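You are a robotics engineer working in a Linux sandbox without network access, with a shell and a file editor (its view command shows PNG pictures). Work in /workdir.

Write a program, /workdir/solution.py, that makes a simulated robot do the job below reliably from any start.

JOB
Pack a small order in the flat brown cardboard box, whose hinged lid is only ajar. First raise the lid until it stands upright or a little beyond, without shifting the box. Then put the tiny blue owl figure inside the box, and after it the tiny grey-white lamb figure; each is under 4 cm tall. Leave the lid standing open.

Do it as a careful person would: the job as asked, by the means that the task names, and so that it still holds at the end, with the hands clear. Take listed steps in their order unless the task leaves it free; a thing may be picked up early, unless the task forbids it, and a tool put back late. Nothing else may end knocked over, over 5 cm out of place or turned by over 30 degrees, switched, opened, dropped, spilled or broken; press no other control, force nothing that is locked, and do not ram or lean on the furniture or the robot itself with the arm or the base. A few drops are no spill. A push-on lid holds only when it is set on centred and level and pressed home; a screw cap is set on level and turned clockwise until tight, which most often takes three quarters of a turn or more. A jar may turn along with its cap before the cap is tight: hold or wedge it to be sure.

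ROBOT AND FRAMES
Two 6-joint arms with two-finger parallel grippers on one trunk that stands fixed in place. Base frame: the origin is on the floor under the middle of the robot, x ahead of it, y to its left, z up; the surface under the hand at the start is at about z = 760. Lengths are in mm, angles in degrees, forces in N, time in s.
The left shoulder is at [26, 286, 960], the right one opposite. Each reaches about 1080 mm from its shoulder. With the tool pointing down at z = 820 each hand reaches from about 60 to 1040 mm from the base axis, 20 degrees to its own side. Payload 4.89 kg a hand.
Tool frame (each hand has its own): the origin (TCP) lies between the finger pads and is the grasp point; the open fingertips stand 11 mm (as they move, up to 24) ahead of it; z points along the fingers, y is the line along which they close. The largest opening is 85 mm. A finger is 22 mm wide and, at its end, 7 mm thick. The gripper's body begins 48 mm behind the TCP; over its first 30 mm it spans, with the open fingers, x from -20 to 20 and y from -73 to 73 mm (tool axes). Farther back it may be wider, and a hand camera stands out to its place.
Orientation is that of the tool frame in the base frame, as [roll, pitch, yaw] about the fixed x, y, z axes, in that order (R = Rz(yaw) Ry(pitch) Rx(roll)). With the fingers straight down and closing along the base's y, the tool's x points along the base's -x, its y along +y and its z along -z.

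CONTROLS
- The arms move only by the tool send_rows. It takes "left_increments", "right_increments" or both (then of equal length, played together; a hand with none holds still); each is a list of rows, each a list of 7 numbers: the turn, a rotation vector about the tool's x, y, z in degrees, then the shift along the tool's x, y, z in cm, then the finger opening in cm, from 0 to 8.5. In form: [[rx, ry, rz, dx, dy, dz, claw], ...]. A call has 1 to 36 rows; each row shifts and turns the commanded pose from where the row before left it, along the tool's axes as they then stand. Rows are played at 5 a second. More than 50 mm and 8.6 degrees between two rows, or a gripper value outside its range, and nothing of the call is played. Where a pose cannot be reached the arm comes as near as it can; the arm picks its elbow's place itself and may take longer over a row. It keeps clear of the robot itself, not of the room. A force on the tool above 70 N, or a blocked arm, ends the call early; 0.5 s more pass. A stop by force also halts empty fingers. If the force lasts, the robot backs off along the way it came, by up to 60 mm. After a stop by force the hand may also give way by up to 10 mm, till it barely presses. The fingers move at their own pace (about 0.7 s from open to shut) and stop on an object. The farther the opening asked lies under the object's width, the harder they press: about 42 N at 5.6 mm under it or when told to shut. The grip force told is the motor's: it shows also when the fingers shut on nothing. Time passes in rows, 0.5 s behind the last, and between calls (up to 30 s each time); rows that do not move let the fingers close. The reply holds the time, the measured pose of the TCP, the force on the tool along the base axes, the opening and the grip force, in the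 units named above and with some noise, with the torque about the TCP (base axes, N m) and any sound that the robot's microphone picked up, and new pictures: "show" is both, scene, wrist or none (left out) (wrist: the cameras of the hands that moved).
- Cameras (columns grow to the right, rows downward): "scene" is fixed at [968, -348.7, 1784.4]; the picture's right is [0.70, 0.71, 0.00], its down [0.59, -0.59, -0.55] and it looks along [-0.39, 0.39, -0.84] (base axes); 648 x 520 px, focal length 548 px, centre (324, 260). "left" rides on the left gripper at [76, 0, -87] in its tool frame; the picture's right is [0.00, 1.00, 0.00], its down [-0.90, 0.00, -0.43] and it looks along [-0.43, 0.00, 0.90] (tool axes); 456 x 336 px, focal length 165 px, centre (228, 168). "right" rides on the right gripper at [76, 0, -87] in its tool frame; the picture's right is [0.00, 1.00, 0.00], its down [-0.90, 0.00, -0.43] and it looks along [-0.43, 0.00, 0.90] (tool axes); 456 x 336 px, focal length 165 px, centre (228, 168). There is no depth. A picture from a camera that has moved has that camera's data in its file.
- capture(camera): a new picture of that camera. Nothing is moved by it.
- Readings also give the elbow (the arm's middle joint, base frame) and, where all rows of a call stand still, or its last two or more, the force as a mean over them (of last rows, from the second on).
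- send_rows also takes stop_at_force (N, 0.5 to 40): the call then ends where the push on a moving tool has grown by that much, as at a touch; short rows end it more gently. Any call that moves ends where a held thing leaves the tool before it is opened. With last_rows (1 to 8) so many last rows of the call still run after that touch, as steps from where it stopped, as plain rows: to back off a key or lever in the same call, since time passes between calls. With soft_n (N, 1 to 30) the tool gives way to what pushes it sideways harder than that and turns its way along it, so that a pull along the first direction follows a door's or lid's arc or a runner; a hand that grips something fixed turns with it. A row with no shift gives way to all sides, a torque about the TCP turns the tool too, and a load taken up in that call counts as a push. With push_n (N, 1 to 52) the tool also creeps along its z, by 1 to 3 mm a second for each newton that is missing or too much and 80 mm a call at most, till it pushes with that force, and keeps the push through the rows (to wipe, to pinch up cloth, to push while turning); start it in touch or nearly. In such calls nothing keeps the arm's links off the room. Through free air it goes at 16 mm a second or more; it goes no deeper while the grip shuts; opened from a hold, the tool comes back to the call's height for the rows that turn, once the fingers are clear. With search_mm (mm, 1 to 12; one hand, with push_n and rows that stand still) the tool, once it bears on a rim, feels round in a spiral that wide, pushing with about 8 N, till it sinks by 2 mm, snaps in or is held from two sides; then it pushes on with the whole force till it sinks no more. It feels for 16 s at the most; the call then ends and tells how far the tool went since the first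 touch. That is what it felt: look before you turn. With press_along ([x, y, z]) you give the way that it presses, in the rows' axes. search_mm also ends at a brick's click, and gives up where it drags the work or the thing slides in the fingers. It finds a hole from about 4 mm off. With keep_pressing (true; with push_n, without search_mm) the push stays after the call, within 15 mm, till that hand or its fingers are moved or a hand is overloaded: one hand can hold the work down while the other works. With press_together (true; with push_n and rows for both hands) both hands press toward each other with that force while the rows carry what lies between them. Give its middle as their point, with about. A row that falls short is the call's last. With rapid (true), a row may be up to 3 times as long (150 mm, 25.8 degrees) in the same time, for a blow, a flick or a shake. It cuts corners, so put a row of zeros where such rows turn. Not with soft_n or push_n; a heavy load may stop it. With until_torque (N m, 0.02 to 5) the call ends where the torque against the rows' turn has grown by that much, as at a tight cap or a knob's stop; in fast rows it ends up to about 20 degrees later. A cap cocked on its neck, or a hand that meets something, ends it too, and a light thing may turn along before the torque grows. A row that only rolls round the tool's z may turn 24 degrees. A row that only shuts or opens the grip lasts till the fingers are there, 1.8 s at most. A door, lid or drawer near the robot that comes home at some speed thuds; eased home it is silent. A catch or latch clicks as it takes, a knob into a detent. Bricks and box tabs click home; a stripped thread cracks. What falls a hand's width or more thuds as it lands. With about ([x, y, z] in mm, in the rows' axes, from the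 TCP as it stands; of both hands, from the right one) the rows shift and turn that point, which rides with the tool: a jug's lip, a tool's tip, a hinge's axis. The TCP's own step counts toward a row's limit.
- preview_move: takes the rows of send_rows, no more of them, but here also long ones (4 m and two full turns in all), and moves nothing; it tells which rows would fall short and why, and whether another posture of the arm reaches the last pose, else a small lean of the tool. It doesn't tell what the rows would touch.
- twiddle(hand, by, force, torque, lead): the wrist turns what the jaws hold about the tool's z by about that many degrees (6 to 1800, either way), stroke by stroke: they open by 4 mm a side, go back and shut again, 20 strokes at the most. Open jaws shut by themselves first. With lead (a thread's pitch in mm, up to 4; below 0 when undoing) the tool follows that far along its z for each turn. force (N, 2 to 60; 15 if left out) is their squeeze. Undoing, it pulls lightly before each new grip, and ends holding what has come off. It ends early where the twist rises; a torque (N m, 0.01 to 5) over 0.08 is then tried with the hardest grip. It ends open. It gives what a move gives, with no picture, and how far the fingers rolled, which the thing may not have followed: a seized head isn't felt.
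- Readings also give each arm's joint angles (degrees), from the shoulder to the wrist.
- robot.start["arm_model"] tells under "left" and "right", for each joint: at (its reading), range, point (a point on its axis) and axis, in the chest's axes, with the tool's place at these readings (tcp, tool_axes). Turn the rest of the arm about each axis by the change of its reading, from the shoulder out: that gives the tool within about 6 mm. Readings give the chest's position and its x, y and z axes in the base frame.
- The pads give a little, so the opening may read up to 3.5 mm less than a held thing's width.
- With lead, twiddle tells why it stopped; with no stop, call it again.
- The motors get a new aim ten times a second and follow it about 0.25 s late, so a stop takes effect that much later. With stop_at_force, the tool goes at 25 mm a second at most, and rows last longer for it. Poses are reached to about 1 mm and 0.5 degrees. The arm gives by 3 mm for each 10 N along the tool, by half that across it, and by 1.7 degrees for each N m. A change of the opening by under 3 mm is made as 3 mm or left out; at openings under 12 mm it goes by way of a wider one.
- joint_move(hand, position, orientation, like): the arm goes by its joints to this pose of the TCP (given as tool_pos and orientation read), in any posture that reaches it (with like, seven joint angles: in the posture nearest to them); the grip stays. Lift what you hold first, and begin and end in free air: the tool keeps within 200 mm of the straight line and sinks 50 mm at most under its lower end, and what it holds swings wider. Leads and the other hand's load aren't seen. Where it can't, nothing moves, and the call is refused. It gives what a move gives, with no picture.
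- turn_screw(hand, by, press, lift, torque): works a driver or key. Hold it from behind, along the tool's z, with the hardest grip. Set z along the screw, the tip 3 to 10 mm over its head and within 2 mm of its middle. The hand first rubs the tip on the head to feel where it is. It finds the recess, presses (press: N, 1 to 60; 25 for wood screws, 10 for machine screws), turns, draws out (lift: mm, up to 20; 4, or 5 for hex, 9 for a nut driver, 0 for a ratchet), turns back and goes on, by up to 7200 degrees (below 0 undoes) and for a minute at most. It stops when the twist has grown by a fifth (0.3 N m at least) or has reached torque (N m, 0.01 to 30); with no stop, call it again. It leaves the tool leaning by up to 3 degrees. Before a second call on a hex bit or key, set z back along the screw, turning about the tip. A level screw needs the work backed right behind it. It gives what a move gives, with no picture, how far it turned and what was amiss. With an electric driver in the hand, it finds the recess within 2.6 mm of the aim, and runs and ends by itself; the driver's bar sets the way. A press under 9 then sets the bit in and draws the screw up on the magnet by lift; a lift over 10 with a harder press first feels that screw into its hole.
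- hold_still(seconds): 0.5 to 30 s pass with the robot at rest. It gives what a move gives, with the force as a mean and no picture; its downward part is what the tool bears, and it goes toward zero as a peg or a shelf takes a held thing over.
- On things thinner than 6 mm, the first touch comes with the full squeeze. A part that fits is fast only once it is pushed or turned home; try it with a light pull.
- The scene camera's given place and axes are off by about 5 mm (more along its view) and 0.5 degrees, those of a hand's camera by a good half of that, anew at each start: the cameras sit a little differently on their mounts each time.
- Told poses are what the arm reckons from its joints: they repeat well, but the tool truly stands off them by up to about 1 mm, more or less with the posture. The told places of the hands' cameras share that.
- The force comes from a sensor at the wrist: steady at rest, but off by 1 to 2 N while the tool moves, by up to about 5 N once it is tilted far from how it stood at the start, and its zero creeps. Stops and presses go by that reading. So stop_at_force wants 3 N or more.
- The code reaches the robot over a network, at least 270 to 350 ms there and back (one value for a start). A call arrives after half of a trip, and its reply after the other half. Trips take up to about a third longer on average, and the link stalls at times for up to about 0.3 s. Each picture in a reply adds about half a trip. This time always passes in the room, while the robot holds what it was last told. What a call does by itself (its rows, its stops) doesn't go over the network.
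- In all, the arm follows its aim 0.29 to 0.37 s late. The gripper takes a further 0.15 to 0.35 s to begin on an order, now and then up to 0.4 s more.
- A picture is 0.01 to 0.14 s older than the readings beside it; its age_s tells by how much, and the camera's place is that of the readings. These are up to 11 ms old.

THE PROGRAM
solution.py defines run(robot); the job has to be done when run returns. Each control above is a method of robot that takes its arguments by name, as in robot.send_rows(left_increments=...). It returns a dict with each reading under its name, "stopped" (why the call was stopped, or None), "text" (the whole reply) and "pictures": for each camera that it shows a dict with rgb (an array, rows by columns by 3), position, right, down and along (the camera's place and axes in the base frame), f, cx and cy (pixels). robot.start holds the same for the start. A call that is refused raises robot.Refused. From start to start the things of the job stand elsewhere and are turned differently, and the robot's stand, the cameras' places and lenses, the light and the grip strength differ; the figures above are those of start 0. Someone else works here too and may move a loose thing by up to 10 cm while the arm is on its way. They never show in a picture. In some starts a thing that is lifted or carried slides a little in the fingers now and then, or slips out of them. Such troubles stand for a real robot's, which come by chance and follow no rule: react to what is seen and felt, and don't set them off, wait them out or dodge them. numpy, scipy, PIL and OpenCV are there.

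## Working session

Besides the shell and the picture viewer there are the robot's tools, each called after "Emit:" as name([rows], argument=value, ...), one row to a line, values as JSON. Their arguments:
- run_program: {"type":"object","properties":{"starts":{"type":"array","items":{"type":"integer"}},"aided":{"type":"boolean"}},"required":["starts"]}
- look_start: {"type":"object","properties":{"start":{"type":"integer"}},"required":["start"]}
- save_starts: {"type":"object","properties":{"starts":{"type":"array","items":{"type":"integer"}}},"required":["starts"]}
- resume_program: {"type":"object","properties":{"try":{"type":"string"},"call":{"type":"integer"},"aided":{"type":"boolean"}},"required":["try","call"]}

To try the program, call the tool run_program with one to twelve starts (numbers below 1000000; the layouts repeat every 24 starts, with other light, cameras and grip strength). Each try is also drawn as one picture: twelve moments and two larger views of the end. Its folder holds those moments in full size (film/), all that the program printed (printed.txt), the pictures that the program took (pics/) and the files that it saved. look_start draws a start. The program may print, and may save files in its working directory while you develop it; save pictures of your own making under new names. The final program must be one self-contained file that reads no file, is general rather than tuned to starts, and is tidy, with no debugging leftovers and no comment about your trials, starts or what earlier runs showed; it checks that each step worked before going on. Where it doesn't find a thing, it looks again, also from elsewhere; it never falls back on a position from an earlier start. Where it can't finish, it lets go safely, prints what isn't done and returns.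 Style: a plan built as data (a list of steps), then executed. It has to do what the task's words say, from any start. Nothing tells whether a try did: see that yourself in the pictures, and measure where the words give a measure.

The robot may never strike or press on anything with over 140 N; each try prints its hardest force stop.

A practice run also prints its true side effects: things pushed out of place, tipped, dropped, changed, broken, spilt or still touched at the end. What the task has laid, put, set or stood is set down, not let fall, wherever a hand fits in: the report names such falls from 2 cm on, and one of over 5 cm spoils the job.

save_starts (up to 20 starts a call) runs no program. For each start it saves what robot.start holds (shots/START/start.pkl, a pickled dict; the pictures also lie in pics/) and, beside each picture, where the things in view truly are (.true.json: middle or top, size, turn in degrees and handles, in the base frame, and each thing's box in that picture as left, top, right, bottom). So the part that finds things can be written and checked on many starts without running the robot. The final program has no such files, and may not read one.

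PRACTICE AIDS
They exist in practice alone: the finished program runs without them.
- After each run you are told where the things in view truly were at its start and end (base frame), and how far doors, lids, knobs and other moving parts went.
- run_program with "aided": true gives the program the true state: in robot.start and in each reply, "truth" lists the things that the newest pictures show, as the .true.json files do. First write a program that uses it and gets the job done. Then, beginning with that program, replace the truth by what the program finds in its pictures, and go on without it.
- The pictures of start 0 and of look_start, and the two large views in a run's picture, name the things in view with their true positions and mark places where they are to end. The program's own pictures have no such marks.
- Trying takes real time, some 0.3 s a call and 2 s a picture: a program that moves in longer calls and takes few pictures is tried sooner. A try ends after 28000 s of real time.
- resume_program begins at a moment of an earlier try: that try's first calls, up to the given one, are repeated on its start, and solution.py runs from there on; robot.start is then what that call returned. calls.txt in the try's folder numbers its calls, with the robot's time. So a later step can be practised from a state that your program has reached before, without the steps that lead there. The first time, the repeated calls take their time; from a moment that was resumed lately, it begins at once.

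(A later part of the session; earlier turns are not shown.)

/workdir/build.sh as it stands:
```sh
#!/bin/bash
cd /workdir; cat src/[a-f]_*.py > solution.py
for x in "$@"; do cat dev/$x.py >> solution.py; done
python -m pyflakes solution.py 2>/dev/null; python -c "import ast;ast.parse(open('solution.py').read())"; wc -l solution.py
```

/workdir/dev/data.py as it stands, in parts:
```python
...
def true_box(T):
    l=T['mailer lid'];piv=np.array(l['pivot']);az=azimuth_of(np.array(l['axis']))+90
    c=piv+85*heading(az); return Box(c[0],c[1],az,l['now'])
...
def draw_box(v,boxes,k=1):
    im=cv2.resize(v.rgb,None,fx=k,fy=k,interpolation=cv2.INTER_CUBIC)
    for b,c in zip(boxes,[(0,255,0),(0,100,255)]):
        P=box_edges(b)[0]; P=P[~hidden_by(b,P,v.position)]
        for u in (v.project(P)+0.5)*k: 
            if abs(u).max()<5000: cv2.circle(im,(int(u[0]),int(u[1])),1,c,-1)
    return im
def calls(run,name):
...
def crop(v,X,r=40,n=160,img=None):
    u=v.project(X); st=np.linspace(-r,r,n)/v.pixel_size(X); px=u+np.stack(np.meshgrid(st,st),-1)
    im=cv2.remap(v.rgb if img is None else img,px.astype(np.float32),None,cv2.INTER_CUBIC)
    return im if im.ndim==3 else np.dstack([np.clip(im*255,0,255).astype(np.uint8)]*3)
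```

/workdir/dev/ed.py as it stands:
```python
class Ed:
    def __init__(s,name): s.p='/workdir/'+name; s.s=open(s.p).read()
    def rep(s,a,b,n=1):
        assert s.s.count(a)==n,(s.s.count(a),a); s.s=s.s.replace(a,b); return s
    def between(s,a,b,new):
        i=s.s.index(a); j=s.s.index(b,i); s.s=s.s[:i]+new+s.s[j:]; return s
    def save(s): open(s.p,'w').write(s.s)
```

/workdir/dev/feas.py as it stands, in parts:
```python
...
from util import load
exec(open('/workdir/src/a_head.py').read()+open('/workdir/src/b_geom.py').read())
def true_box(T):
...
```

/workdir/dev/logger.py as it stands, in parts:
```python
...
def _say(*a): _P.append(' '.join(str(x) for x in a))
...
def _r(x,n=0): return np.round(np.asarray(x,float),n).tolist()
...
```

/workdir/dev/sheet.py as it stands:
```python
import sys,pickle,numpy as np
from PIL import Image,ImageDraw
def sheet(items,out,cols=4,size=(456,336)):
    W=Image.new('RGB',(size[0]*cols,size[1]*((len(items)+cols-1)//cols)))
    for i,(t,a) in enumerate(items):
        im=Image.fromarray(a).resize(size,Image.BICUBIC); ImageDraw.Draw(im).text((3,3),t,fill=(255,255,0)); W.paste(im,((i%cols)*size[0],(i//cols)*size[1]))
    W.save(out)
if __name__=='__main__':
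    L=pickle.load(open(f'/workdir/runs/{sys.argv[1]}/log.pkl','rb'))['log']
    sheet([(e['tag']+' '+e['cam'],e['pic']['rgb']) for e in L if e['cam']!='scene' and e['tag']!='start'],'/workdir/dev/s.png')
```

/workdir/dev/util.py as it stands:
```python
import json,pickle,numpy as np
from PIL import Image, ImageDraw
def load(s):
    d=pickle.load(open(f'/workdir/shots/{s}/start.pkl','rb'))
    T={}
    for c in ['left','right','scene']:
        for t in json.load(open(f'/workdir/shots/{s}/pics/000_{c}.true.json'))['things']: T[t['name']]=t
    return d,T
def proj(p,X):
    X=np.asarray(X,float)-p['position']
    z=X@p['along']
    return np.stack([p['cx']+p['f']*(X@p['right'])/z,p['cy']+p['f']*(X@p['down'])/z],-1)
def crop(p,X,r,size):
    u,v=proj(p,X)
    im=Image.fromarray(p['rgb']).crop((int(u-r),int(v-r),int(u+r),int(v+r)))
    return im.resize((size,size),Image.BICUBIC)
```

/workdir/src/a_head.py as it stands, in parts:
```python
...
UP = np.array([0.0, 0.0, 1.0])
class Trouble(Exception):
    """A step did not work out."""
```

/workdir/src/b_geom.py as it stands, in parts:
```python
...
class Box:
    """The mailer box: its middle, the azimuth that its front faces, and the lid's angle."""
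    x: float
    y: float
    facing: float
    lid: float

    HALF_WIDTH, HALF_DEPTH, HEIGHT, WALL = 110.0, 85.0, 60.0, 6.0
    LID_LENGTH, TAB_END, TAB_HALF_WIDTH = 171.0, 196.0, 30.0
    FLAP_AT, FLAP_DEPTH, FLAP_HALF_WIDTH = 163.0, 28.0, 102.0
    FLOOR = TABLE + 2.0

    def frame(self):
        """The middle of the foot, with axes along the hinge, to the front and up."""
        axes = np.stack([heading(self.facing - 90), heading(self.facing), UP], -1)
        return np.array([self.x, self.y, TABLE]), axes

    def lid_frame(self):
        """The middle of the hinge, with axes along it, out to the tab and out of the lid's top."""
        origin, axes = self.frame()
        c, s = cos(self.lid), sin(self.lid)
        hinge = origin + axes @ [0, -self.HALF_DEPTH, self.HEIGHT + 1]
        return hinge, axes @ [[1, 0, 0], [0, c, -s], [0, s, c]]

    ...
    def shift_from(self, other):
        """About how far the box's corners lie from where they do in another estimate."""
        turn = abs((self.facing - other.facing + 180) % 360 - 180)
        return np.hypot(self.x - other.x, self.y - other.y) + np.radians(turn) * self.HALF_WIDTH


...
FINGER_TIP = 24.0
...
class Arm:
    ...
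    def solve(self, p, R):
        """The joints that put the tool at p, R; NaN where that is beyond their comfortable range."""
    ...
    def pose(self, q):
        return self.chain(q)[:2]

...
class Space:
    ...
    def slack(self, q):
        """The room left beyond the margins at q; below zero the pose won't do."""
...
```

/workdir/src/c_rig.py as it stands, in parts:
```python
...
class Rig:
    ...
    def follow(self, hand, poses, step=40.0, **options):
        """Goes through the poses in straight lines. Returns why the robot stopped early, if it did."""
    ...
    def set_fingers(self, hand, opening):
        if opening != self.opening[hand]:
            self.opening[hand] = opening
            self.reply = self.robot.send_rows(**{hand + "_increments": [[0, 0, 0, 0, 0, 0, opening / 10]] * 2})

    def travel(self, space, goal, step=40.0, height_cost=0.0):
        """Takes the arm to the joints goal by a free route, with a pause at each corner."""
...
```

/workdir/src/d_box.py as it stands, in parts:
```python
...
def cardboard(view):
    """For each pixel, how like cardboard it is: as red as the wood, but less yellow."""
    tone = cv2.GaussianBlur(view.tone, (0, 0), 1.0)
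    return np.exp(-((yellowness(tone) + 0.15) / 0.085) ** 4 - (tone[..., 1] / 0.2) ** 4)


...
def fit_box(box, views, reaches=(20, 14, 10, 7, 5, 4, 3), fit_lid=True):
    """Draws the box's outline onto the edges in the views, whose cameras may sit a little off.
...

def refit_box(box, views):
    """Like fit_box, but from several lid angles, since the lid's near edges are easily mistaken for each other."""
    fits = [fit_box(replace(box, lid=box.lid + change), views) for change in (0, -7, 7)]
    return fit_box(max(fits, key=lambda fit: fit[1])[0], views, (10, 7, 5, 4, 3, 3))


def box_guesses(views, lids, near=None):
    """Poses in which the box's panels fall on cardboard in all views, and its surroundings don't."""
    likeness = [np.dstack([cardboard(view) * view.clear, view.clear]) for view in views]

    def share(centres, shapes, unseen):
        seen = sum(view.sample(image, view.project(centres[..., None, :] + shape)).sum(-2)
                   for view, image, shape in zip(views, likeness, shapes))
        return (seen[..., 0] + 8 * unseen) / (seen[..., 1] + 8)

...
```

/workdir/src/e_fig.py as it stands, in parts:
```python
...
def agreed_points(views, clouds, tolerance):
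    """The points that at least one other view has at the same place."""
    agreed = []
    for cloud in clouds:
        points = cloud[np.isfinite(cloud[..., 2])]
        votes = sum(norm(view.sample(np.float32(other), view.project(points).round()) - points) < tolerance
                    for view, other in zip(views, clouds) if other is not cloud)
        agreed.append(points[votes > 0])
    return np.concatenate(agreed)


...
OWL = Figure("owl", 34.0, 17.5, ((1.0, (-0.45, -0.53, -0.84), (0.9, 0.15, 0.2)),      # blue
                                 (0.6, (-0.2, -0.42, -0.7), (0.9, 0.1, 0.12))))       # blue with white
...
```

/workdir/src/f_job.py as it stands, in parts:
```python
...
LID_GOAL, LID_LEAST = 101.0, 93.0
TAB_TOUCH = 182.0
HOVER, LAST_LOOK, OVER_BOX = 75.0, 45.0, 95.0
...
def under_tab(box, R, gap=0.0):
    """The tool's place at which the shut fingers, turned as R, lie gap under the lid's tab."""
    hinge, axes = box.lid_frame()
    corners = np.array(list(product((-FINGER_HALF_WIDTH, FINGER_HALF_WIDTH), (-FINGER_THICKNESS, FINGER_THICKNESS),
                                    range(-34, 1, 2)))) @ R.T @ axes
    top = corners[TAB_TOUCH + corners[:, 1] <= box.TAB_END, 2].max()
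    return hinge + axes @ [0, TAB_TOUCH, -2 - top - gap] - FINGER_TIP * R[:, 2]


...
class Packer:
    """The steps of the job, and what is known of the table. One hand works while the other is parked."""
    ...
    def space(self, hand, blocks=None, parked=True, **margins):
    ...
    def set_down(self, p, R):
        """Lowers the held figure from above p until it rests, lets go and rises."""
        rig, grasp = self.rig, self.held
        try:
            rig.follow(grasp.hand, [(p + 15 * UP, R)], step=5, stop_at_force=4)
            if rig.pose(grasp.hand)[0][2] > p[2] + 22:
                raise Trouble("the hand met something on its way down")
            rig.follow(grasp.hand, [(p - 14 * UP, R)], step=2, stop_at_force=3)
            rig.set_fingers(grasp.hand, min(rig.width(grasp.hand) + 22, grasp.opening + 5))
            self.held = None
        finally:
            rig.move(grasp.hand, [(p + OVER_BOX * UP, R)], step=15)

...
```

View /workdir/dev/s.png

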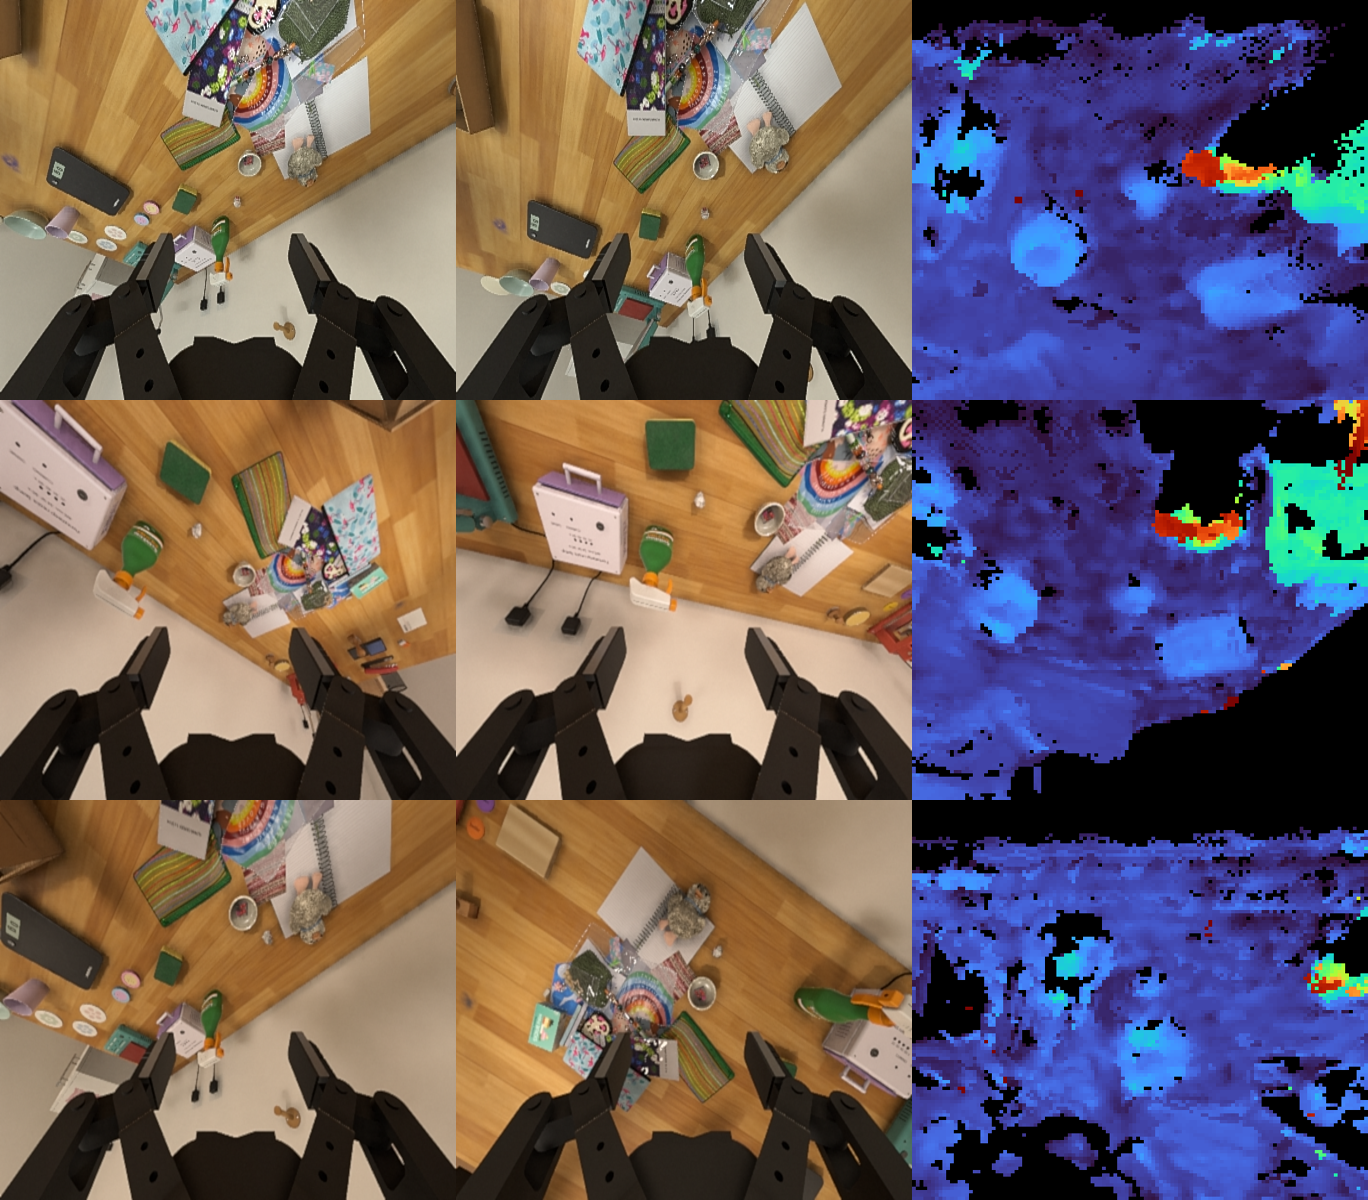

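```bash
cd /workdir; python - <<'E'
import sys; sys.path.insert(0,'dev')
from ed import Ed
e=Ed('src/e_fig.py')
e.rep('''    """The points that at least one other view has at the same place."""''','''    """The points that another view has at the same place, without stray specks."""''')
e.rep('''    return np.concatenate(agreed)
''','''    points = np.concatenate(agreed)
    return points[cKDTree(points).query(points, [20])[0][:, 0] < tolerance]
''')
e.save()
E
cat > dev/dropper.py <<'E'


# ======== dev: drop each figure once, to practise the recovery
_carry=Packer.carry; _dropped=[]
def _drop_carry(self):
    n=len(self.packed)
    if n in _dropped: return _carry(self)
    _dropped.append(n)
    rng=np.random.default_rng(int(abs(self.rig.first_views['scene'].position.sum())*10)+n)
    g=self.held; h=g.hand; arm=self.rig.arms[h]; owl=self.last_seen[OWL] if OWL in self.last_seen else _owl[0]
    _owl[:]=[owl]
    for _ in range(100):
        p=owl+[rng.uniform(-260,-60),rng.uniform(-60,230),0]; p[2]=g.p[2]+80
        q=arm.solve(p,g.R)
        if self.space(h).slack(q)>=-5: break
    self.rig.travel(self.space(h),q,step=30)
    self.rig.set_fingers(h,40); self.rig.set_fingers(h,0)
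    _say('DROPPED at',_r(p))
    raise Trouble('dev drop')
_owl=[]
Packer.carry=_drop_carry
E
./build.sh logger dropper
```

```text
1341 solution.py
```

Emit:
run_program(starts=[4,9,13], aided=true)

```text
start 4: the program ran to its end; ended at 372 s after 187 calls; force stops 0; side effects: none; picture: runs/008_start4/film.png
truly, at the start (base frame, mm): mailer lid middle [368.0, 62.0, 857.0], turned to 23.6 degrees (shut 0.0, open 115.0); owl figure middle [869.0, 32.0, 777.0], turned -148.0 degrees; lamb figure middle [679.0, -68.0, 779.0], turned 28.0 degrees
truly, at the end (base frame, mm): mailer lid middle [363.0, 165.0, 914.0], turned to 100.9 degrees (shut 0.0, open 115.0); owl figure middle [347.0, 45.0, 771.0], turned -147.0 degrees; mailer box top [368.0, 64.0, 762.0], turned 3.0 degrees; lamb figure middle [401.0, 57.0, 782.0], turned -22.0 degrees
truly, parts that move: mailer lid turns from 0 (shut) to 115 (open) degrees: 23.6 at the start, 23.6 to 100.9 on the way, 100.9 at the end; postal scale tare button slides from 0 (shut) to 2 (open) mm: -0 at the start, -0 to -0 on the way, -0 at the end; flamingo pencil pouch flap turns from 0 (shut) to 40 (open) degrees: -0 at the start, -0 to -0 on the way, -0 at the end; mesh zip pouch flap turns from 0 (shut) to 40 (open) degrees: -0 at the start, -0 to -0 on the way, -0 at the end; mesh zip pouch zip slider slides from 0 (shut) to 181 (open) mm: 0 at the start, 0 to 0 on the way, 0 at the end; small spray bottle trigger turns from 0 (shut) to 20 (open) degrees: -0 at the start, -0 to -0 on the way, -0 at the end; flamingo pencil pouch zip slider slides from 0 (shut) to 209 (open) mm: 0 at the start, 0 to 0 on the way, 0 at the end
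Trouble while trying to put the owl in the box: dev drop
Trouble while trying to put the lamb in the box: dev drop
The order is packed.

start 9: the program ran to its end; ended at 479 s after 229 calls; force stops 0; side effects: none; picture: runs/008_start9/film.png
truly, at the start (base frame, mm): mailer lid middle [389.0, -163.0, 857.0], turned to 23.6 degrees (shut 0.0, open 115.0); owl figure middle [919.0, -18.0, 777.0], turned -148.0 degrees; mailer box top [387.0, -164.0, 762.0], turned 108.0 degrees; lamb figure middle [925.0, -176.0, 779.0], turned 127.0 degrees; postal scale tare button middle [574.0, -515.0, 779.0], slid to -0.0 (shut 0.0, open 2.0); bead cup middle [640.0, -660.0, 803.0], turned -90.0 degrees; postal scale middle [660.0, -460.0, 769.0], turned -90.0 degrees
truly, at the end (base frame, mm): mailer lid middle [290.0, -195.0, 914.0], turned to 101.2 degrees (shut 0.0, open 115.0); owl figure middle [409.0, -189.0, 780.0], turned -41.0 degrees; mailer box top [387.0, -164.0, 762.0], turned 108.0 degrees; lamb figure middle [389.0, -131.0, 782.0], turned 139.0 degrees; postal scale tare button middle [574.0, -515.0, 779.0], slid to -0.0 (shut 0.0, open 2.0); bead cup middle [640.0, -660.0, 803.0], turned -90.0 degrees; postal scale middle [660.0, -460.0, 769.0], turned -90.0 degrees
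truly, parts that move: mailer lid turns from 0 (shut) to 115 (open) degrees: 23.6 at the start, 23.6 to 101.2 on the way, 101.2 at the end; postal scale tare button slides from 0 (shut) to 2 (open) mm: -0 at the start, -0 to -0 on the way, -0 at the end; flamingo pencil pouch flap turns from 0 (shut) to 40 (open) degrees: -0 at the start, -0 to -0 on the way, -0 at the end; flamingo pencil pouch zip slider slides from 0 (shut) to 209 (open) mm: 0 at the start, 0 to 0 on the way, 0 at the end; mesh zip pouch flap turns from 0 (shut) to 40 (open) degrees: -0 at the start, -0 to -0 on the way, -0 at the end; mesh zip pouch zip slider slides from 0 (shut) to 181 (open) mm: 0 at the start, 0 to 0 on the way, 0 at the end; small spray bottle trigger turns from 0 (shut) to 20 (open) degrees: -0 at the start, -0 to -0 on the way, -0 at the end; start key slides from 0 (shut) to 2 (open) mm: -0 at the start, -0 to -0 on the way, -0 at the end
Trouble while trying to put the owl in the box: dev drop
Trouble while trying to put the owl in the box: the left arm was stopped: stopped in row 17 (left hand): the held thing left the tool; the commanded pose is now the measured one
Trouble while trying to put the lamb in the box: dev drop
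The order is packed.

start 13: the program ran to its end; ended at 340 s after 169 calls; force stops 0; side effects: none; picture: runs/008_start13/film.png
truly, at the start (base frame, mm): mailer lid middle [429.0, 74.0, 857.0], turned to 23.6 degrees (shut 0.0, open 115.0); owl figure middle [869.0, 32.0, 777.0], turned -148.0 degrees; lamb figure middle [766.0, -147.0, 779.0], turned -10.0 degrees; flamingo pencil pouch flap middle [640.0, 172.0, 773.0], turned to -0.0 degrees (shut 0.0, open 40.0); mailer box middle [428.0, 72.0, 790.0], turned 159.0 degrees; square highlighter middle [681.0, 300.0, 767.0], turned 87.0 degrees; square highlighter middle [691.0, 288.0, 767.0], turned 88.0 degrees; wrapped leopard purse middle [702.0, 238.0, 772.0], turned -90.0 degrees; toy brick box middle [659.0, 348.0, 775.0], turned -170.0 degrees; gem painting kit middle [717.0, 110.0, 770.0], turned -90.0 degrees
truly, at the end (base frame, mm): mailer lid middle [392.0, -25.0, 914.0], turned to 101.7 degrees (shut 0.0, open 115.0); owl figure middle [472.0, 91.0, 771.0], turned 143.0 degrees; mailer box top [428.0, 71.0, 762.0], turned 159.0 degrees; lamb figure middle [408.0, 91.0, 782.0], turned 13.0 degrees; flamingo pencil pouch flap middle [639.0, 172.0, 773.0], turned to -0.0 degrees (shut 0.0, open 40.0); mailer box middle [428.0, 71.0, 790.0], turned 159.0 degrees; square highlighter middle [681.0, 300.0, 767.0], turned 87.0 degrees; square highlighter middle [691.0, 288.0, 767.0], turned 88.0 degrees; wrapped leopard purse middle [702.0, 238.0, 772.0], turned -90.0 degrees; toy brick box middle [659.0, 348.0, 775.0], turned -170.0 degrees; gem painting kit middle [717.0, 110.0, 770.0], turned -90.0 degrees
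truly, parts that move: mailer lid turns from 0 (shut) to 115 (open) degrees: 23.6 at the start, 23.6 to 101.7 on the way, 101.7 at the end; flamingo pencil pouch flap turns from 0 (shut) to 40 (open) degrees: -0 at the start, -0 to -0 on the way, -0 at the end; postal scale tare button slides from 0 (shut) to 2 (open) mm: -0 at the start, -0 to -0 on the way, -0 at the end; mesh zip pouch flap turns from 0 (shut) to 40 (open) degrees: -0 at the start, -0 to -0 on the way, -0 at the end; mesh zip pouch zip slider slides from 0 (shut) to 181 (open) mm: 0 at the start, 0 to 0 on the way, -0 at the end; flamingo pencil pouch zip slider slides from 0 (shut) to 209 (open) mm: 0 at the start, 0 to 0 on the way, 0 at the end; small spray bottle trigger turns from 0 (shut) to 20 (open) degrees: -0 at the start, -0 to -0 on the way, -0 at the end; curing lamp tray slides from 0 (shut) to 115 (open) mm: 0 at the start, 0 to 0 on the way, 0 at the end
Trouble while trying to raise the lid: the box seems to have been moved
Trouble while trying to put the owl in the box: dev drop
Trouble while trying to put the lamb in the box: dev drop
The order is packed.
```

```bash
cd /workdir; cat > dev/show.sh <<'E'
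#!/bin/bash
for r in "$@"; do echo == $r; grep -v -e surface_points -e "follow[^(]*  short" -e "^spots look_inside<survey_box [a-z]*  true" /workdir/runs/$r/dev.txt | sed -e 's/ [0-9.]*s$//' -e 's/\.0\([],]\)/\1/g' -e 's/<locate//; s/<pick//; s/<survey_box//' -e 's/stopped in row.*short/STOP short/' | cut -c1-170; done
E
chmod +x dev/show.sh; dev/show.sh 008_start4 008_start9 008_start13 | grep -v -e ^placing -e ^refit
```

```text
== 008_start4
shut left 0.0
fit_box confirm_box<raise_lid [365, 64.7, 272.5, 22.5] sup 0.65 err [-3.3, 0.6, -0.3, -1.1] shift 2.0
spots guesses owl 0.87@[864, 26, 768] 0.68@[724, 714, 790] 0.66@[744, 254, 768] true [869, 32, 777] tilt 0
spots locate owl 0.66@[868, 30, 778] 0.46@[788, 130, 768] 0.41@[772, 222, 778] true [869, 32, 777] tilt 0
fit_figure locate owl [868.6, 28.8, 777.4] axis [0, 0, 1] 0.68 true [869, 32, 777] tilt 0
examine locate [868.6, 28.8, 775.5] score 0.68 level 760.0 n 1794
fit_figure pick owl [864.8, 31.9, 775.5] axis [0, 0, 1] 0.85 true [869, 32, 777] tilt 0
shut left 16.8
shut left 0.0
DROPPED at [649, 50, 871]
spots guesses owl 1.79@[636, 22, 768] 0.70@[724, 714, 790] 0.66@[744, 254, 768] true [631, 35, 768] tilt 88
spots locate owl 0.86@[624, 26, 778] 0.41@[832, 86, 790] 0.31@[832, 198, 778] true [631, 35, 768] tilt 88
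fit_figure locate owl [628.8, 29.5, 766.9] axis [0.3, 1, 0] 0.72 true [631, 35, 768] tilt 88
examine locate [628.8, 29.5, 768.8] score 0.72 level 760.1 n 1678
fit_figure pick owl [630.2, 28.8, 768.8] axis [0.3, 1, 0] 0.84 true [631, 35, 768] tilt 88
shut right 19.1
fit_box confirm_box<carry [366.8, 62.8, 272.7, 103.5] sup 0.49 err [-1.4, -1.3, -0.2, 2.6] shift 5.7
follow carry STOP short [0.9, 0.6, 14.8] w 19.1
spots look_inside owl 0.86@[344, 47, 768] true [347, 45, 771] tilt 88
spots look_inside lamb 0.27@[342, 32, 768] true [679, -68, 779] tilt 0
spots guesses lamb 0.88@[680, -74, 778] 0.62@[424, -506, 778] 0.60@[740, 362, 778] true [679, -68, 779] tilt 0
spots locate lamb 0.99@[684, -66, 768] 0.40@[576, 78, 768] 0.40@[788, -110, 768] true [679, -68, 779] tilt 0
fit_figure locate lamb [677.8, -67.1, 783.4] axis [0, 0, 1] 0.87 true [679, -68, 779] tilt 0
examine locate [677.8, -67.1, 783.8] score 0.87 level 760.1 n 898
fit_figure pick lamb [675.4, -72.7, 783.8] axis [0, 0, 1] 0.90 true [679, -68, 779] tilt 0
shut right 18.8
shut right 0.0
DROPPED at [540, 37, 871]
spots look_inside owl 0.91@[342, 46, 768] true [347, 45, 771] tilt 88
spots look_inside lamb 0.27@[336, 61, 768] 0.24@[343, 31, 768] true [542, 39, 779] tilt 0
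spots guesses lamb 2.30@[540, 30, 778] 0.90@[356, 38, 778] 0.62@[424, -506, 778] true [542, 39, 779] tilt 0
spots locate lamb 1.15@[536, 38, 778] 0.50@[696, 222, 790] 0.44@[736, 162, 790] true [542, 39, 779] tilt 0
fit_figure locate lamb [539.8, 34.1, 778.8] axis [0, 0, 1] 0.78 true [542, 39, 779] tilt 0
examine locate [539.8, 34.1, 781.2] score 0.78 level 760.8 n 1289
fit_figure pick lamb [538.4, 36, 781.2] axis [0, 0, 1] 0.94 true [542, 39, 779] tilt 0
shut right 19.1
fit_box confirm_box<carry [364.4, 63.3, 272.5, 102.5] sup 0.49 err [-3.8, -0.9, -0.4, 1.6] shift 5.2
follow carry STOP short [0.6, 0.3, 16.1] w 19.1
spots look_inside owl 0.91@[343, 48, 768] true [347, 45, 771] tilt 88
spots look_inside lamb 0.95@[396, 59, 790] 0.23@[344, 30, 768] 0.22@[336, 59, 778] true [401, 57, 782] tilt 0
cpu 46
== 008_start9
shut right 0.0
fit_box confirm_box<raise_lid [381.4, -163.4, 17.5, 22.5] sup 0.64 err [-5.4, 0.2, -0.6, -1.1] shift 4.5
spots guesses owl 0.94@[916, -26, 768] 0.63@[880, 22, 768] 0.63@[832, 170, 778] true [919, -18, 777] tilt 0
spots locate owl 0.73@[924, -18, 768] 0.50@[836, 82, 768] 0.46@[904, 46, 778] true [919, -18, 777] tilt 0
fit_figure locate owl [917.5, -15.9, 780.2] axis [0, 0, 1] 0.77 true [919, -18, 777] tilt 0
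examine locate [917.5, -15.9, 779] score 0.77 level 762.0 n 1326
fit_figure pick owl [917, -16, 779] axis [0, 0, 1] 0.86 true [919, -18, 777] tilt 0
shut left 17.3
shut left 0.0
DROPPED at [840, 54, 873]
spots guesses owl 2.23@[844, 46, 768] 0.68@[880, 22, 768] 0.67@[832, 170, 778] true [847, 54, 781] tilt 7
spots locate owl 0.60@[844, 50, 790] 0.44@[824, 178, 778] 0.38@[904, 42, 778] true [847, 54, 781] tilt 7
fit_figure locate owl [842.4, 47.4, 784.6] axis [0.7, 0.7, 0] 0.61 true [847, 54, 781] tilt 7
examine locate [842.4, 47.4, 782] score 0.61 level 763.2 n 746
fit_figure pick owl [841.1, 49.2, 782] axis [0.7, 0.7, 0] 0.56 true [847, 54, 781] tilt 7
follow pick STOP short [0.6, -0.4, 6.9] w 49.9
shut left 17.3
follow carry STOP short [40.2, 1.7, -2.1] w 0.0
spots guesses owl 1.41@[604, -210, 790] 0.71@[832, 174, 768] 0.66@[880, 22, 768] true [601, -205, 777] tilt 0
spots locate owl 0.70@[600, -202, 768] true [601, -205, 777] tilt 0
fit_figure locate owl [598.2, -203.8, 774.9] axis [0, 0, 1] 0.63 true [601, -205, 777] tilt 0
examine locate [598.2, -203.8, 776.7] score 0.63 level 760.0 n 93
fit_figure pick owl [599, -203.8, 776.7] axis [0, 0, 1] 0.66 true [601, -205, 777] tilt 0
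shut right 18.9
fit_box confirm_box<carry [385.3, -164.6, 17.4, 104.9] sup 0.54 err [-1.5, -0.9, -0.6, 3.7] shift 2.9
follow carry STOP short [0.1, -0.3, 15.2] w 17.9
spots look_inside owl 0.92@[406, -190, 778] true [409, -189, 780] tilt 0
spots look_inside lamb 0.28@[397, -180, 778] true [925, -176, 779] tilt 0
spots guesses lamb 0.90@[924, -186, 768] 0.77@[780, 326, 778] 0.68@[1004, -430, 790] true [925, -176, 779] tilt 0
spots locate lamb 1.10@[924, -174, 778] 0.52@[992, -22, 790] 0.45@[860, -74, 778] true [925, -176, 779] tilt 0
fit_figure locate lamb [921.1, -175.4, 780.5] axis [0, 0, 1] 0.83 true [925, -176, 779] tilt 0
examine locate [921.1, -175.4, 782.1] score 0.83 level 760.0 n 1381
fit_figure pick lamb [922.2, -173.4, 782.1] axis [0, 0, 1] 0.79 true [925, -176, 779] tilt 0
shut right 20.5
shut right 0.0
DROPPED at [493, -8, 871]
spots look_inside owl 0.97@[405, -189, 778] true [409, -189, 780] tilt 0
spots look_inside lamb 0.28@[411, -197, 790] 0.26@[399, -179, 778] true [461, 26, 779] tilt 0
spots guesses lamb 1.24@[460, 18, 768] 1.03@[412, -206, 778] 0.82@[852, 182, 778] true [461, 26, 779] tilt 0
spots locate lamb 1.05@[456, 30, 778] true [461, 26, 779] tilt 0
fit_figure locate lamb [457.3, 26, 781.8] axis [0, 0, 1] 0.78 true [461, 26, 779] tilt 0
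examine locate [457.3, 26, 782.9] score 0.78 level 763.9 n 452
fit_figure pick lamb [460.7, 25.1, 782.9] axis [0, 0, 1] 0.88 true [461, 26, 779] tilt 0
shut left 19.2
fit_box confirm_box<carry [386.8, -163.8, 17.8, 104] sup 0.66 err [-0, -0.1, -0.3, 2.8] shift 2.8
follow carry STOP short [-0.3, 0.2, 19] w 19.2
spots look_inside owl 0.98@[410, -191, 778] true [409, -189, 780] tilt 0
spots look_inside lamb 0.98@[386, -127, 768] 0.28@[400, -191, 790] 0.24@[419, -192, 768] true [389, -131, 782] tilt 0
cpu 53
== 008_start13
shut left 0.0
fit_box confirm_box<raise_lid [429.5, 67.3, 68.8, 22.5] sup 0.54 err [1.8, -4.4, -0.8, -1.1] shift 2.9
shut left 0.0
fit_box confirm_box<raise_lid [431.4, 67.7, 69.8, 92.5] sup 0.22 err [3.7, -4, 0.2, -9.1] shift 5.1
spots guesses owl 1.14@[872, 46, 778] 0.45@[756, 282, 768] 0.43@[768, 390, 778] true [869, 32, 777] tilt 0
spots locate owl 0.74@[876, 30, 768] 0.47@[788, 230, 768] 0.45@[696, 190, 778] true [869, 32, 777] tilt 0
fit_figure locate owl [872.3, 31.9, 781.9] axis [0, 0, 1] 0.75 true [869, 32, 777] tilt 0
examine locate [872.3, 31.9, 779.1] score 0.75 level 762.1 n 1277
fit_figure pick owl [870.5, 32, 779.1] axis [0, 0, 1] 0.90 true [869, 32, 777] tilt 0
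shut left 16.7
shut left 0.0
DROPPED at [734, 12, 873]
spots guesses owl 1.65@[628, 26, 768] 0.49@[612, 98, 768] 0.45@[756, 270, 778] true [624, 5, 768] tilt 87
spots locate owl 0.94@[632, 6, 768] 0.36@[824, 194, 790] 0.35@[696, 122, 768] true [624, 5, 768] tilt 87
fit_figure locate owl [628, 3.4, 766.4] axis [1, 0.3, 0] 0.81 true [624, 5, 768] tilt 87
examine locate [628, 3.4, 767.2] score 0.81 level 760.0 n 1370
fit_figure pick owl [627.6, 2.7, 767.2] axis [1, 0.3, 0] 0.91 true [624, 5, 768] tilt 87
shut right 18.5
fit_box confirm_box<carry [433.3, 71.4, 69.3, 100.5] sup 0.55 err [5.6, -0.2, -0.3, -1.1] shift 5.6
follow carry STOP short [0.6, 0.2, 14.9] w 18.5
spots look_inside owl 0.91@[476, 91, 768] true [472, 91, 771] tilt 87
spots look_inside lamb 0.23@[474, 79, 778] 0.21@[479, 109, 778] true [766, -147, 779] tilt 0
spots guesses lamb 0.96@[772, -138, 790] 0.86@[868, 318, 790] 0.65@[808, 154, 768] true [766, -147, 779] tilt 0
spots locate lamb 1.03@[768, -146, 778] 0.61@[956, 34, 778] 0.41@[716, -66, 768] true [766, -147, 779] tilt 0
fit_figure locate lamb [766.9, -146.7, 783] axis [0, 0, 1] 0.82 true [766, -147, 779] tilt 0
examine locate [766.9, -146.7, 784.1] score 0.82 level 760.2 n 580
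fit_figure pick lamb [768, -149.3, 784.1] axis [0, 0, 1] 0.89 true [766, -147, 779] tilt 0
shut right 19.6
shut right 18.7
DROPPED at [419, 168, 871]
spots look_inside owl 0.95@[477, 92, 768] true [472, 91, 771] tilt 87
spots look_inside lamb 0.29@[460, 80, 768] 0.25@[479, 105, 790] true [502, 142, 880] tilt 4
fit_box confirm_box<carry [433.9, 69.6, 69.2, 112.3] sup 0.51 err [6.2, -2, -0.4, 10.6] shift 1.0
follow carry STOP short [0.7, -0.4, 4.9] w 18.7
follow carry STOP short [0.7, -0.4, 33.9] w 18.7
spots look_inside owl 0.95@[477, 92, 768] true [472, 91, 771] tilt 87
spots look_inside lamb 0.96@[409, 92, 778] 0.23@[469, 79, 768] true [408, 91, 782] tilt 0
cpu 37
```

```bash
cd /workdir/dev; grep refit ../runs/008_start13/dev.txt; cat > t15.py <<'E'
from data import *
np.set_printoptions(precision=2,suppress=True,linewidth=200)
items=[]
C=calls('008_start13','refit_box')
for who,(b,vs),T in C:
    t=true_box(T); f,s=refit_box(b,vs)
    if abs(f.lid-t.lid)>5:
        print([ (a,round(fit_box(replace(t,lid=a),vs,(5,4,3),fit_lid=False)[1],2)) for a in range(88,116,2)])
        items+=[('',draw_box(v,[t,f],2)[:420]) for v in vs]
sheet(items,'/workdir/dev/s.png',3,(660,304))
E
python t15.py
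```

```text
refit_box find_box<find_box [431.2, 68.8, 69.7, 23.1] sup 0.60 err [3.6, -2.9, 0.1, -0.5] 0.4s
refit_box survey_box [430.3, 69.1, 69.2, 22.5] sup 0.64 err [2.7, -2.6, -0.4, -1.1] 0.4s
refit_box survey_box [433.5, 71.6, 69.5, 92.5] sup 0.77 err [5.8, -0.1, -0.1, -9.1] 0.3s
refit_box survey_box [433.5, 71.3, 70.2, 103.1] sup 0.70 err [5.9, -0.3, 0.6, 1.5] 0.3s
refit_box survey_box [435.1, 76.3, 69.5, 100.5] sup 0.77 err [7.4, 4.6, -0.1, -1.1] 0.3s
refit_box survey_box [433.3, 71.6, 69.4, 103.6] sup 0.66 err [5.7, -0.0, -0.2, 2.0] 0.3s
refit_box survey_box [433.6, 70.4, 69.3, 112.3] sup 0.59 err [6.0, -1.3, -0.2, 10.6] 0.3s
refit_box survey_box [433.2, 69.8, 69.4, 103.9] sup 0.64 err [5.5, -1.8, -0.2, 2.2] 0.3s
[(88, np.float32(0.52)), (90, np.float32(0.53)), (92, np.float32(0.58)), (94, np.float32(0.51)), (96, np.float32(0.53)), (98, np.float32(0.56)), (100, np.float32(0.61)), (102, np.float32(0.65)), (104, np.float32(0.66)), (106, np.float32(0.58)), (108, np.float32(0.53)), (110, np.float32(0.59)), (112, np.float32(0.6)), (114, np.float32(0.59))]
[(88, np.float32(0.48)), (90, np.float32(0.5)), (92, np.float32(0.54)), (94, np.float32(0.5)), (96, np.float32(0.5)), (98, np.float32(0.5)), (100, np.float32(0.49)), (102, np.float32(0.6)), (104, np.float32(0.58)), (106, np.float32(0.46)), (108, np.float32(0.48)), (110, np.float32(0.51)), (112, np.float32(0.54)), (114, np.float32(0.48))]
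```

View /workdir/dev/s.png

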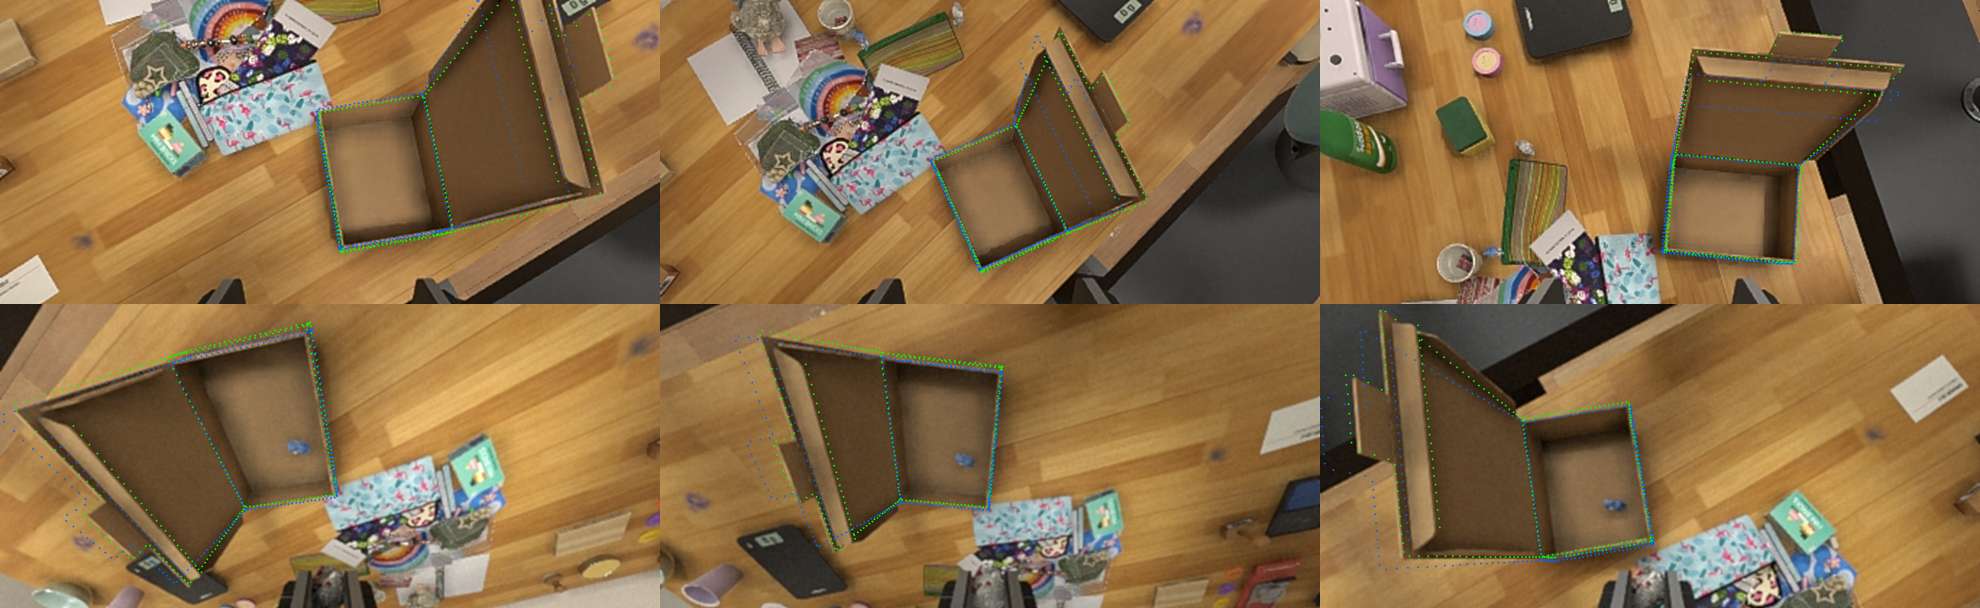

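```bash
cd /workdir/dev; cat > t16.py <<'E'
from data import *
np.set_printoptions(precision=3,suppress=True,linewidth=200)
S=[]
for r in ('007_start31','007_start14','007_start3','008_start4','008_start9','008_start13'):
    C=[c for c in calls(r,'refit_box') if c[0].startswith('survey')]
    S+=[(true_box(T),vs) for who,(b,vs),T in C[:3]]
for at in (159,163,167):
    row=[]
    for dp in (20,22,24,26,28,30):
        Box.FLAP_AT,Box.FLAP_DEPTH=at,dp
        F=[(fit_box(t,vs,(5,4,3)),t) for t,vs in S if t.lid>50]
        row.append((np.mean([f[0][1] for f in F]),np.mean([f[0][0].lid-f[1].lid for f in F])))
    print(at,np.array(row).T)
t,vs=S[1]
items=[('',crop(v,t.lid_frame()[0]+t.lid_frame()[1]@[100,163,-10],60,500)) for v in vs]
t,vs=S[4]
items+=[('',crop(v,t.lid_frame()[0]+t.lid_frame()[1]@[100,163,-10],60,500)) for v in vs]
sheet(items,'/workdir/dev/s.png',3,(400,400))
E
python t16.py
```

```text
159 [[0.645 0.643 0.625 0.601 0.587 0.588]
 [0.199 0.619 0.901 0.841 0.613 0.387]]
163 [[ 0.63   0.649  0.652  0.652  0.631  0.61 ]
 [-0.407 -0.213  0.186  0.724  1.017  0.941]]
167 [[ 0.583  0.591  0.625  0.648  0.657  0.657]
 [-0.219 -0.505 -0.588 -0.334  0.135  0.696]]
```

```bash
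cd /workdir; python - <<'E'
import sys; sys.path.insert(0,'dev')
from ed import Ed
e=Ed('src/b_geom.py'); e.rep("163.0, 28.0, 102.0","165.0, 26.0, 102.0"); e.save()
e=Ed('src/d_box.py')
e.between('def refit_box','def box_guesses','''def refit_box(box, views):
    """Like fit_box, but tries all lid angles, since the lid's edges are easily taken for each other."""
    box, _ = fit_box(box, views)
    fits = [fit_box(replace(box, lid=lid), views, (6, 4, 3)) for lid in range(5, 116, 3)]
    return fit_box(max(fits, key=lambda fit: fit[1])[0], views, (7, 5, 4, 3, 3))


''')
e.save()
e=Ed('src/f_job.py')
e.rep("TAB_TOUCH = 182.0","UNDER_TAB = 176.0")
e.rep('''    top = corners[TAB_TOUCH + corners[:, 1] <= box.TAB_END, 2].max()
    return hinge + axes @ [0, TAB_TOUCH, -2 - top - gap] - FINGER_TIP * R[:, 2]
''','''    tip = UNDER_TAB - corners[:, 1].min()
    top = corners[tip + corners[:, 1] <= box.TAB_END, 2].max()
    return hinge + axes @ [0, tip, -2 - top - gap] - FINGER_TIP * R[:, 2]
''')
e.rep('''            rig.follow(grasp.hand, [(p + 15 * UP, R)], step=5, stop_at_force=4)
            if rig.pose(grasp.hand)[0][2] > p[2] + 22:
                raise Trouble("the hand met something on its way down")
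            rig.follow(grasp.hand, [(p - 14 * UP, R)], step=2, stop_at_force=3)
''','''            if not rig.follow(grasp.hand, [(p + 15 * UP, R)], step=5, stop_at_force=4):
                rig.follow(grasp.hand, [(p - 14 * UP, R)], step=2, stop_at_force=3)
            if rig.pose(grasp.hand)[0][2] > p[2] + 22:
                raise Trouble("the hand met something on its way down")
''')
e.save()
E
cd dev; cat > t17.py <<'E'
from data import *
np.set_printoptions(precision=1,suppress=True,linewidth=200)
E=[]
for r in ('007_start31','007_start14','007_start3','008_start4','008_start9','008_start13'):
    out=[]
    for who,(b,vs),T in calls(r,'refit_box'):
        t=true_box(T); t0=time.time(); f,s=refit_box(b,vs); out.append(f'{f.shift_from(t):.0f}/{f.lid-t.lid:.1f}/{s:.2f}')
    print(r,*out,round(time.time()-t0,1))
E
python t17.py
```

```text
007_start31 6/-1.1/0.60 2/-0.8/0.63 2/-102.1/0.70 3/0.2/0.70 3/-97.3/0.44 1.2
007_start14 1/-0.7/0.56 4/-0.8/0.53 3/0.1/0.57 4/1.1/0.64 4/1.2/0.62 1.2
007_start3 10/-3.4/0.52 4/-1.1/0.55 8/-0.9/0.60 8/-0.4/0.60 9/-0.6/0.56 1.2
008_start4 1/-1.5/0.62 3/-1.1/0.66 5/-99.5/0.80 6/1.5/0.71 5/0.8/0.67 5/-99.7/0.63 4/13.2/0.69 1.3
008_start9 2/-0.3/0.64 2/-1.0/0.63 2/0.0/0.69 3/1.7/0.75 3/1.8/0.74 2/0.2/0.70 3/1.4/0.74 3/1.7/0.77 1.2
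008_start13 5/-1.6/0.56 4/-1.0/0.64 6/0.2/0.74 7/-102.4/0.73 9/-1.0/0.77 6/0.9/0.65 6/9.4/0.61 7/-8.6/0.58 1.3
```

```bash
cd /workdir/dev; cat > t18.py <<'E'
from data import *
items=[]
for r in ('007_start31','007_start14','007_start3','008_start4','008_start9','008_start13'):
    who,(b,vs),T=calls(r,'refit_box')[2]
    for v in vs[:2]:
        items+=[('',v.rgb[:230]),('',np.dstack([(cardboard(v)*v.clear*255).astype(np.uint8)]*3)[:230])]
sheet(items,'/workdir/dev/s.png',4,(456,230))
E
python t18.py
```

```text
(no output)
```

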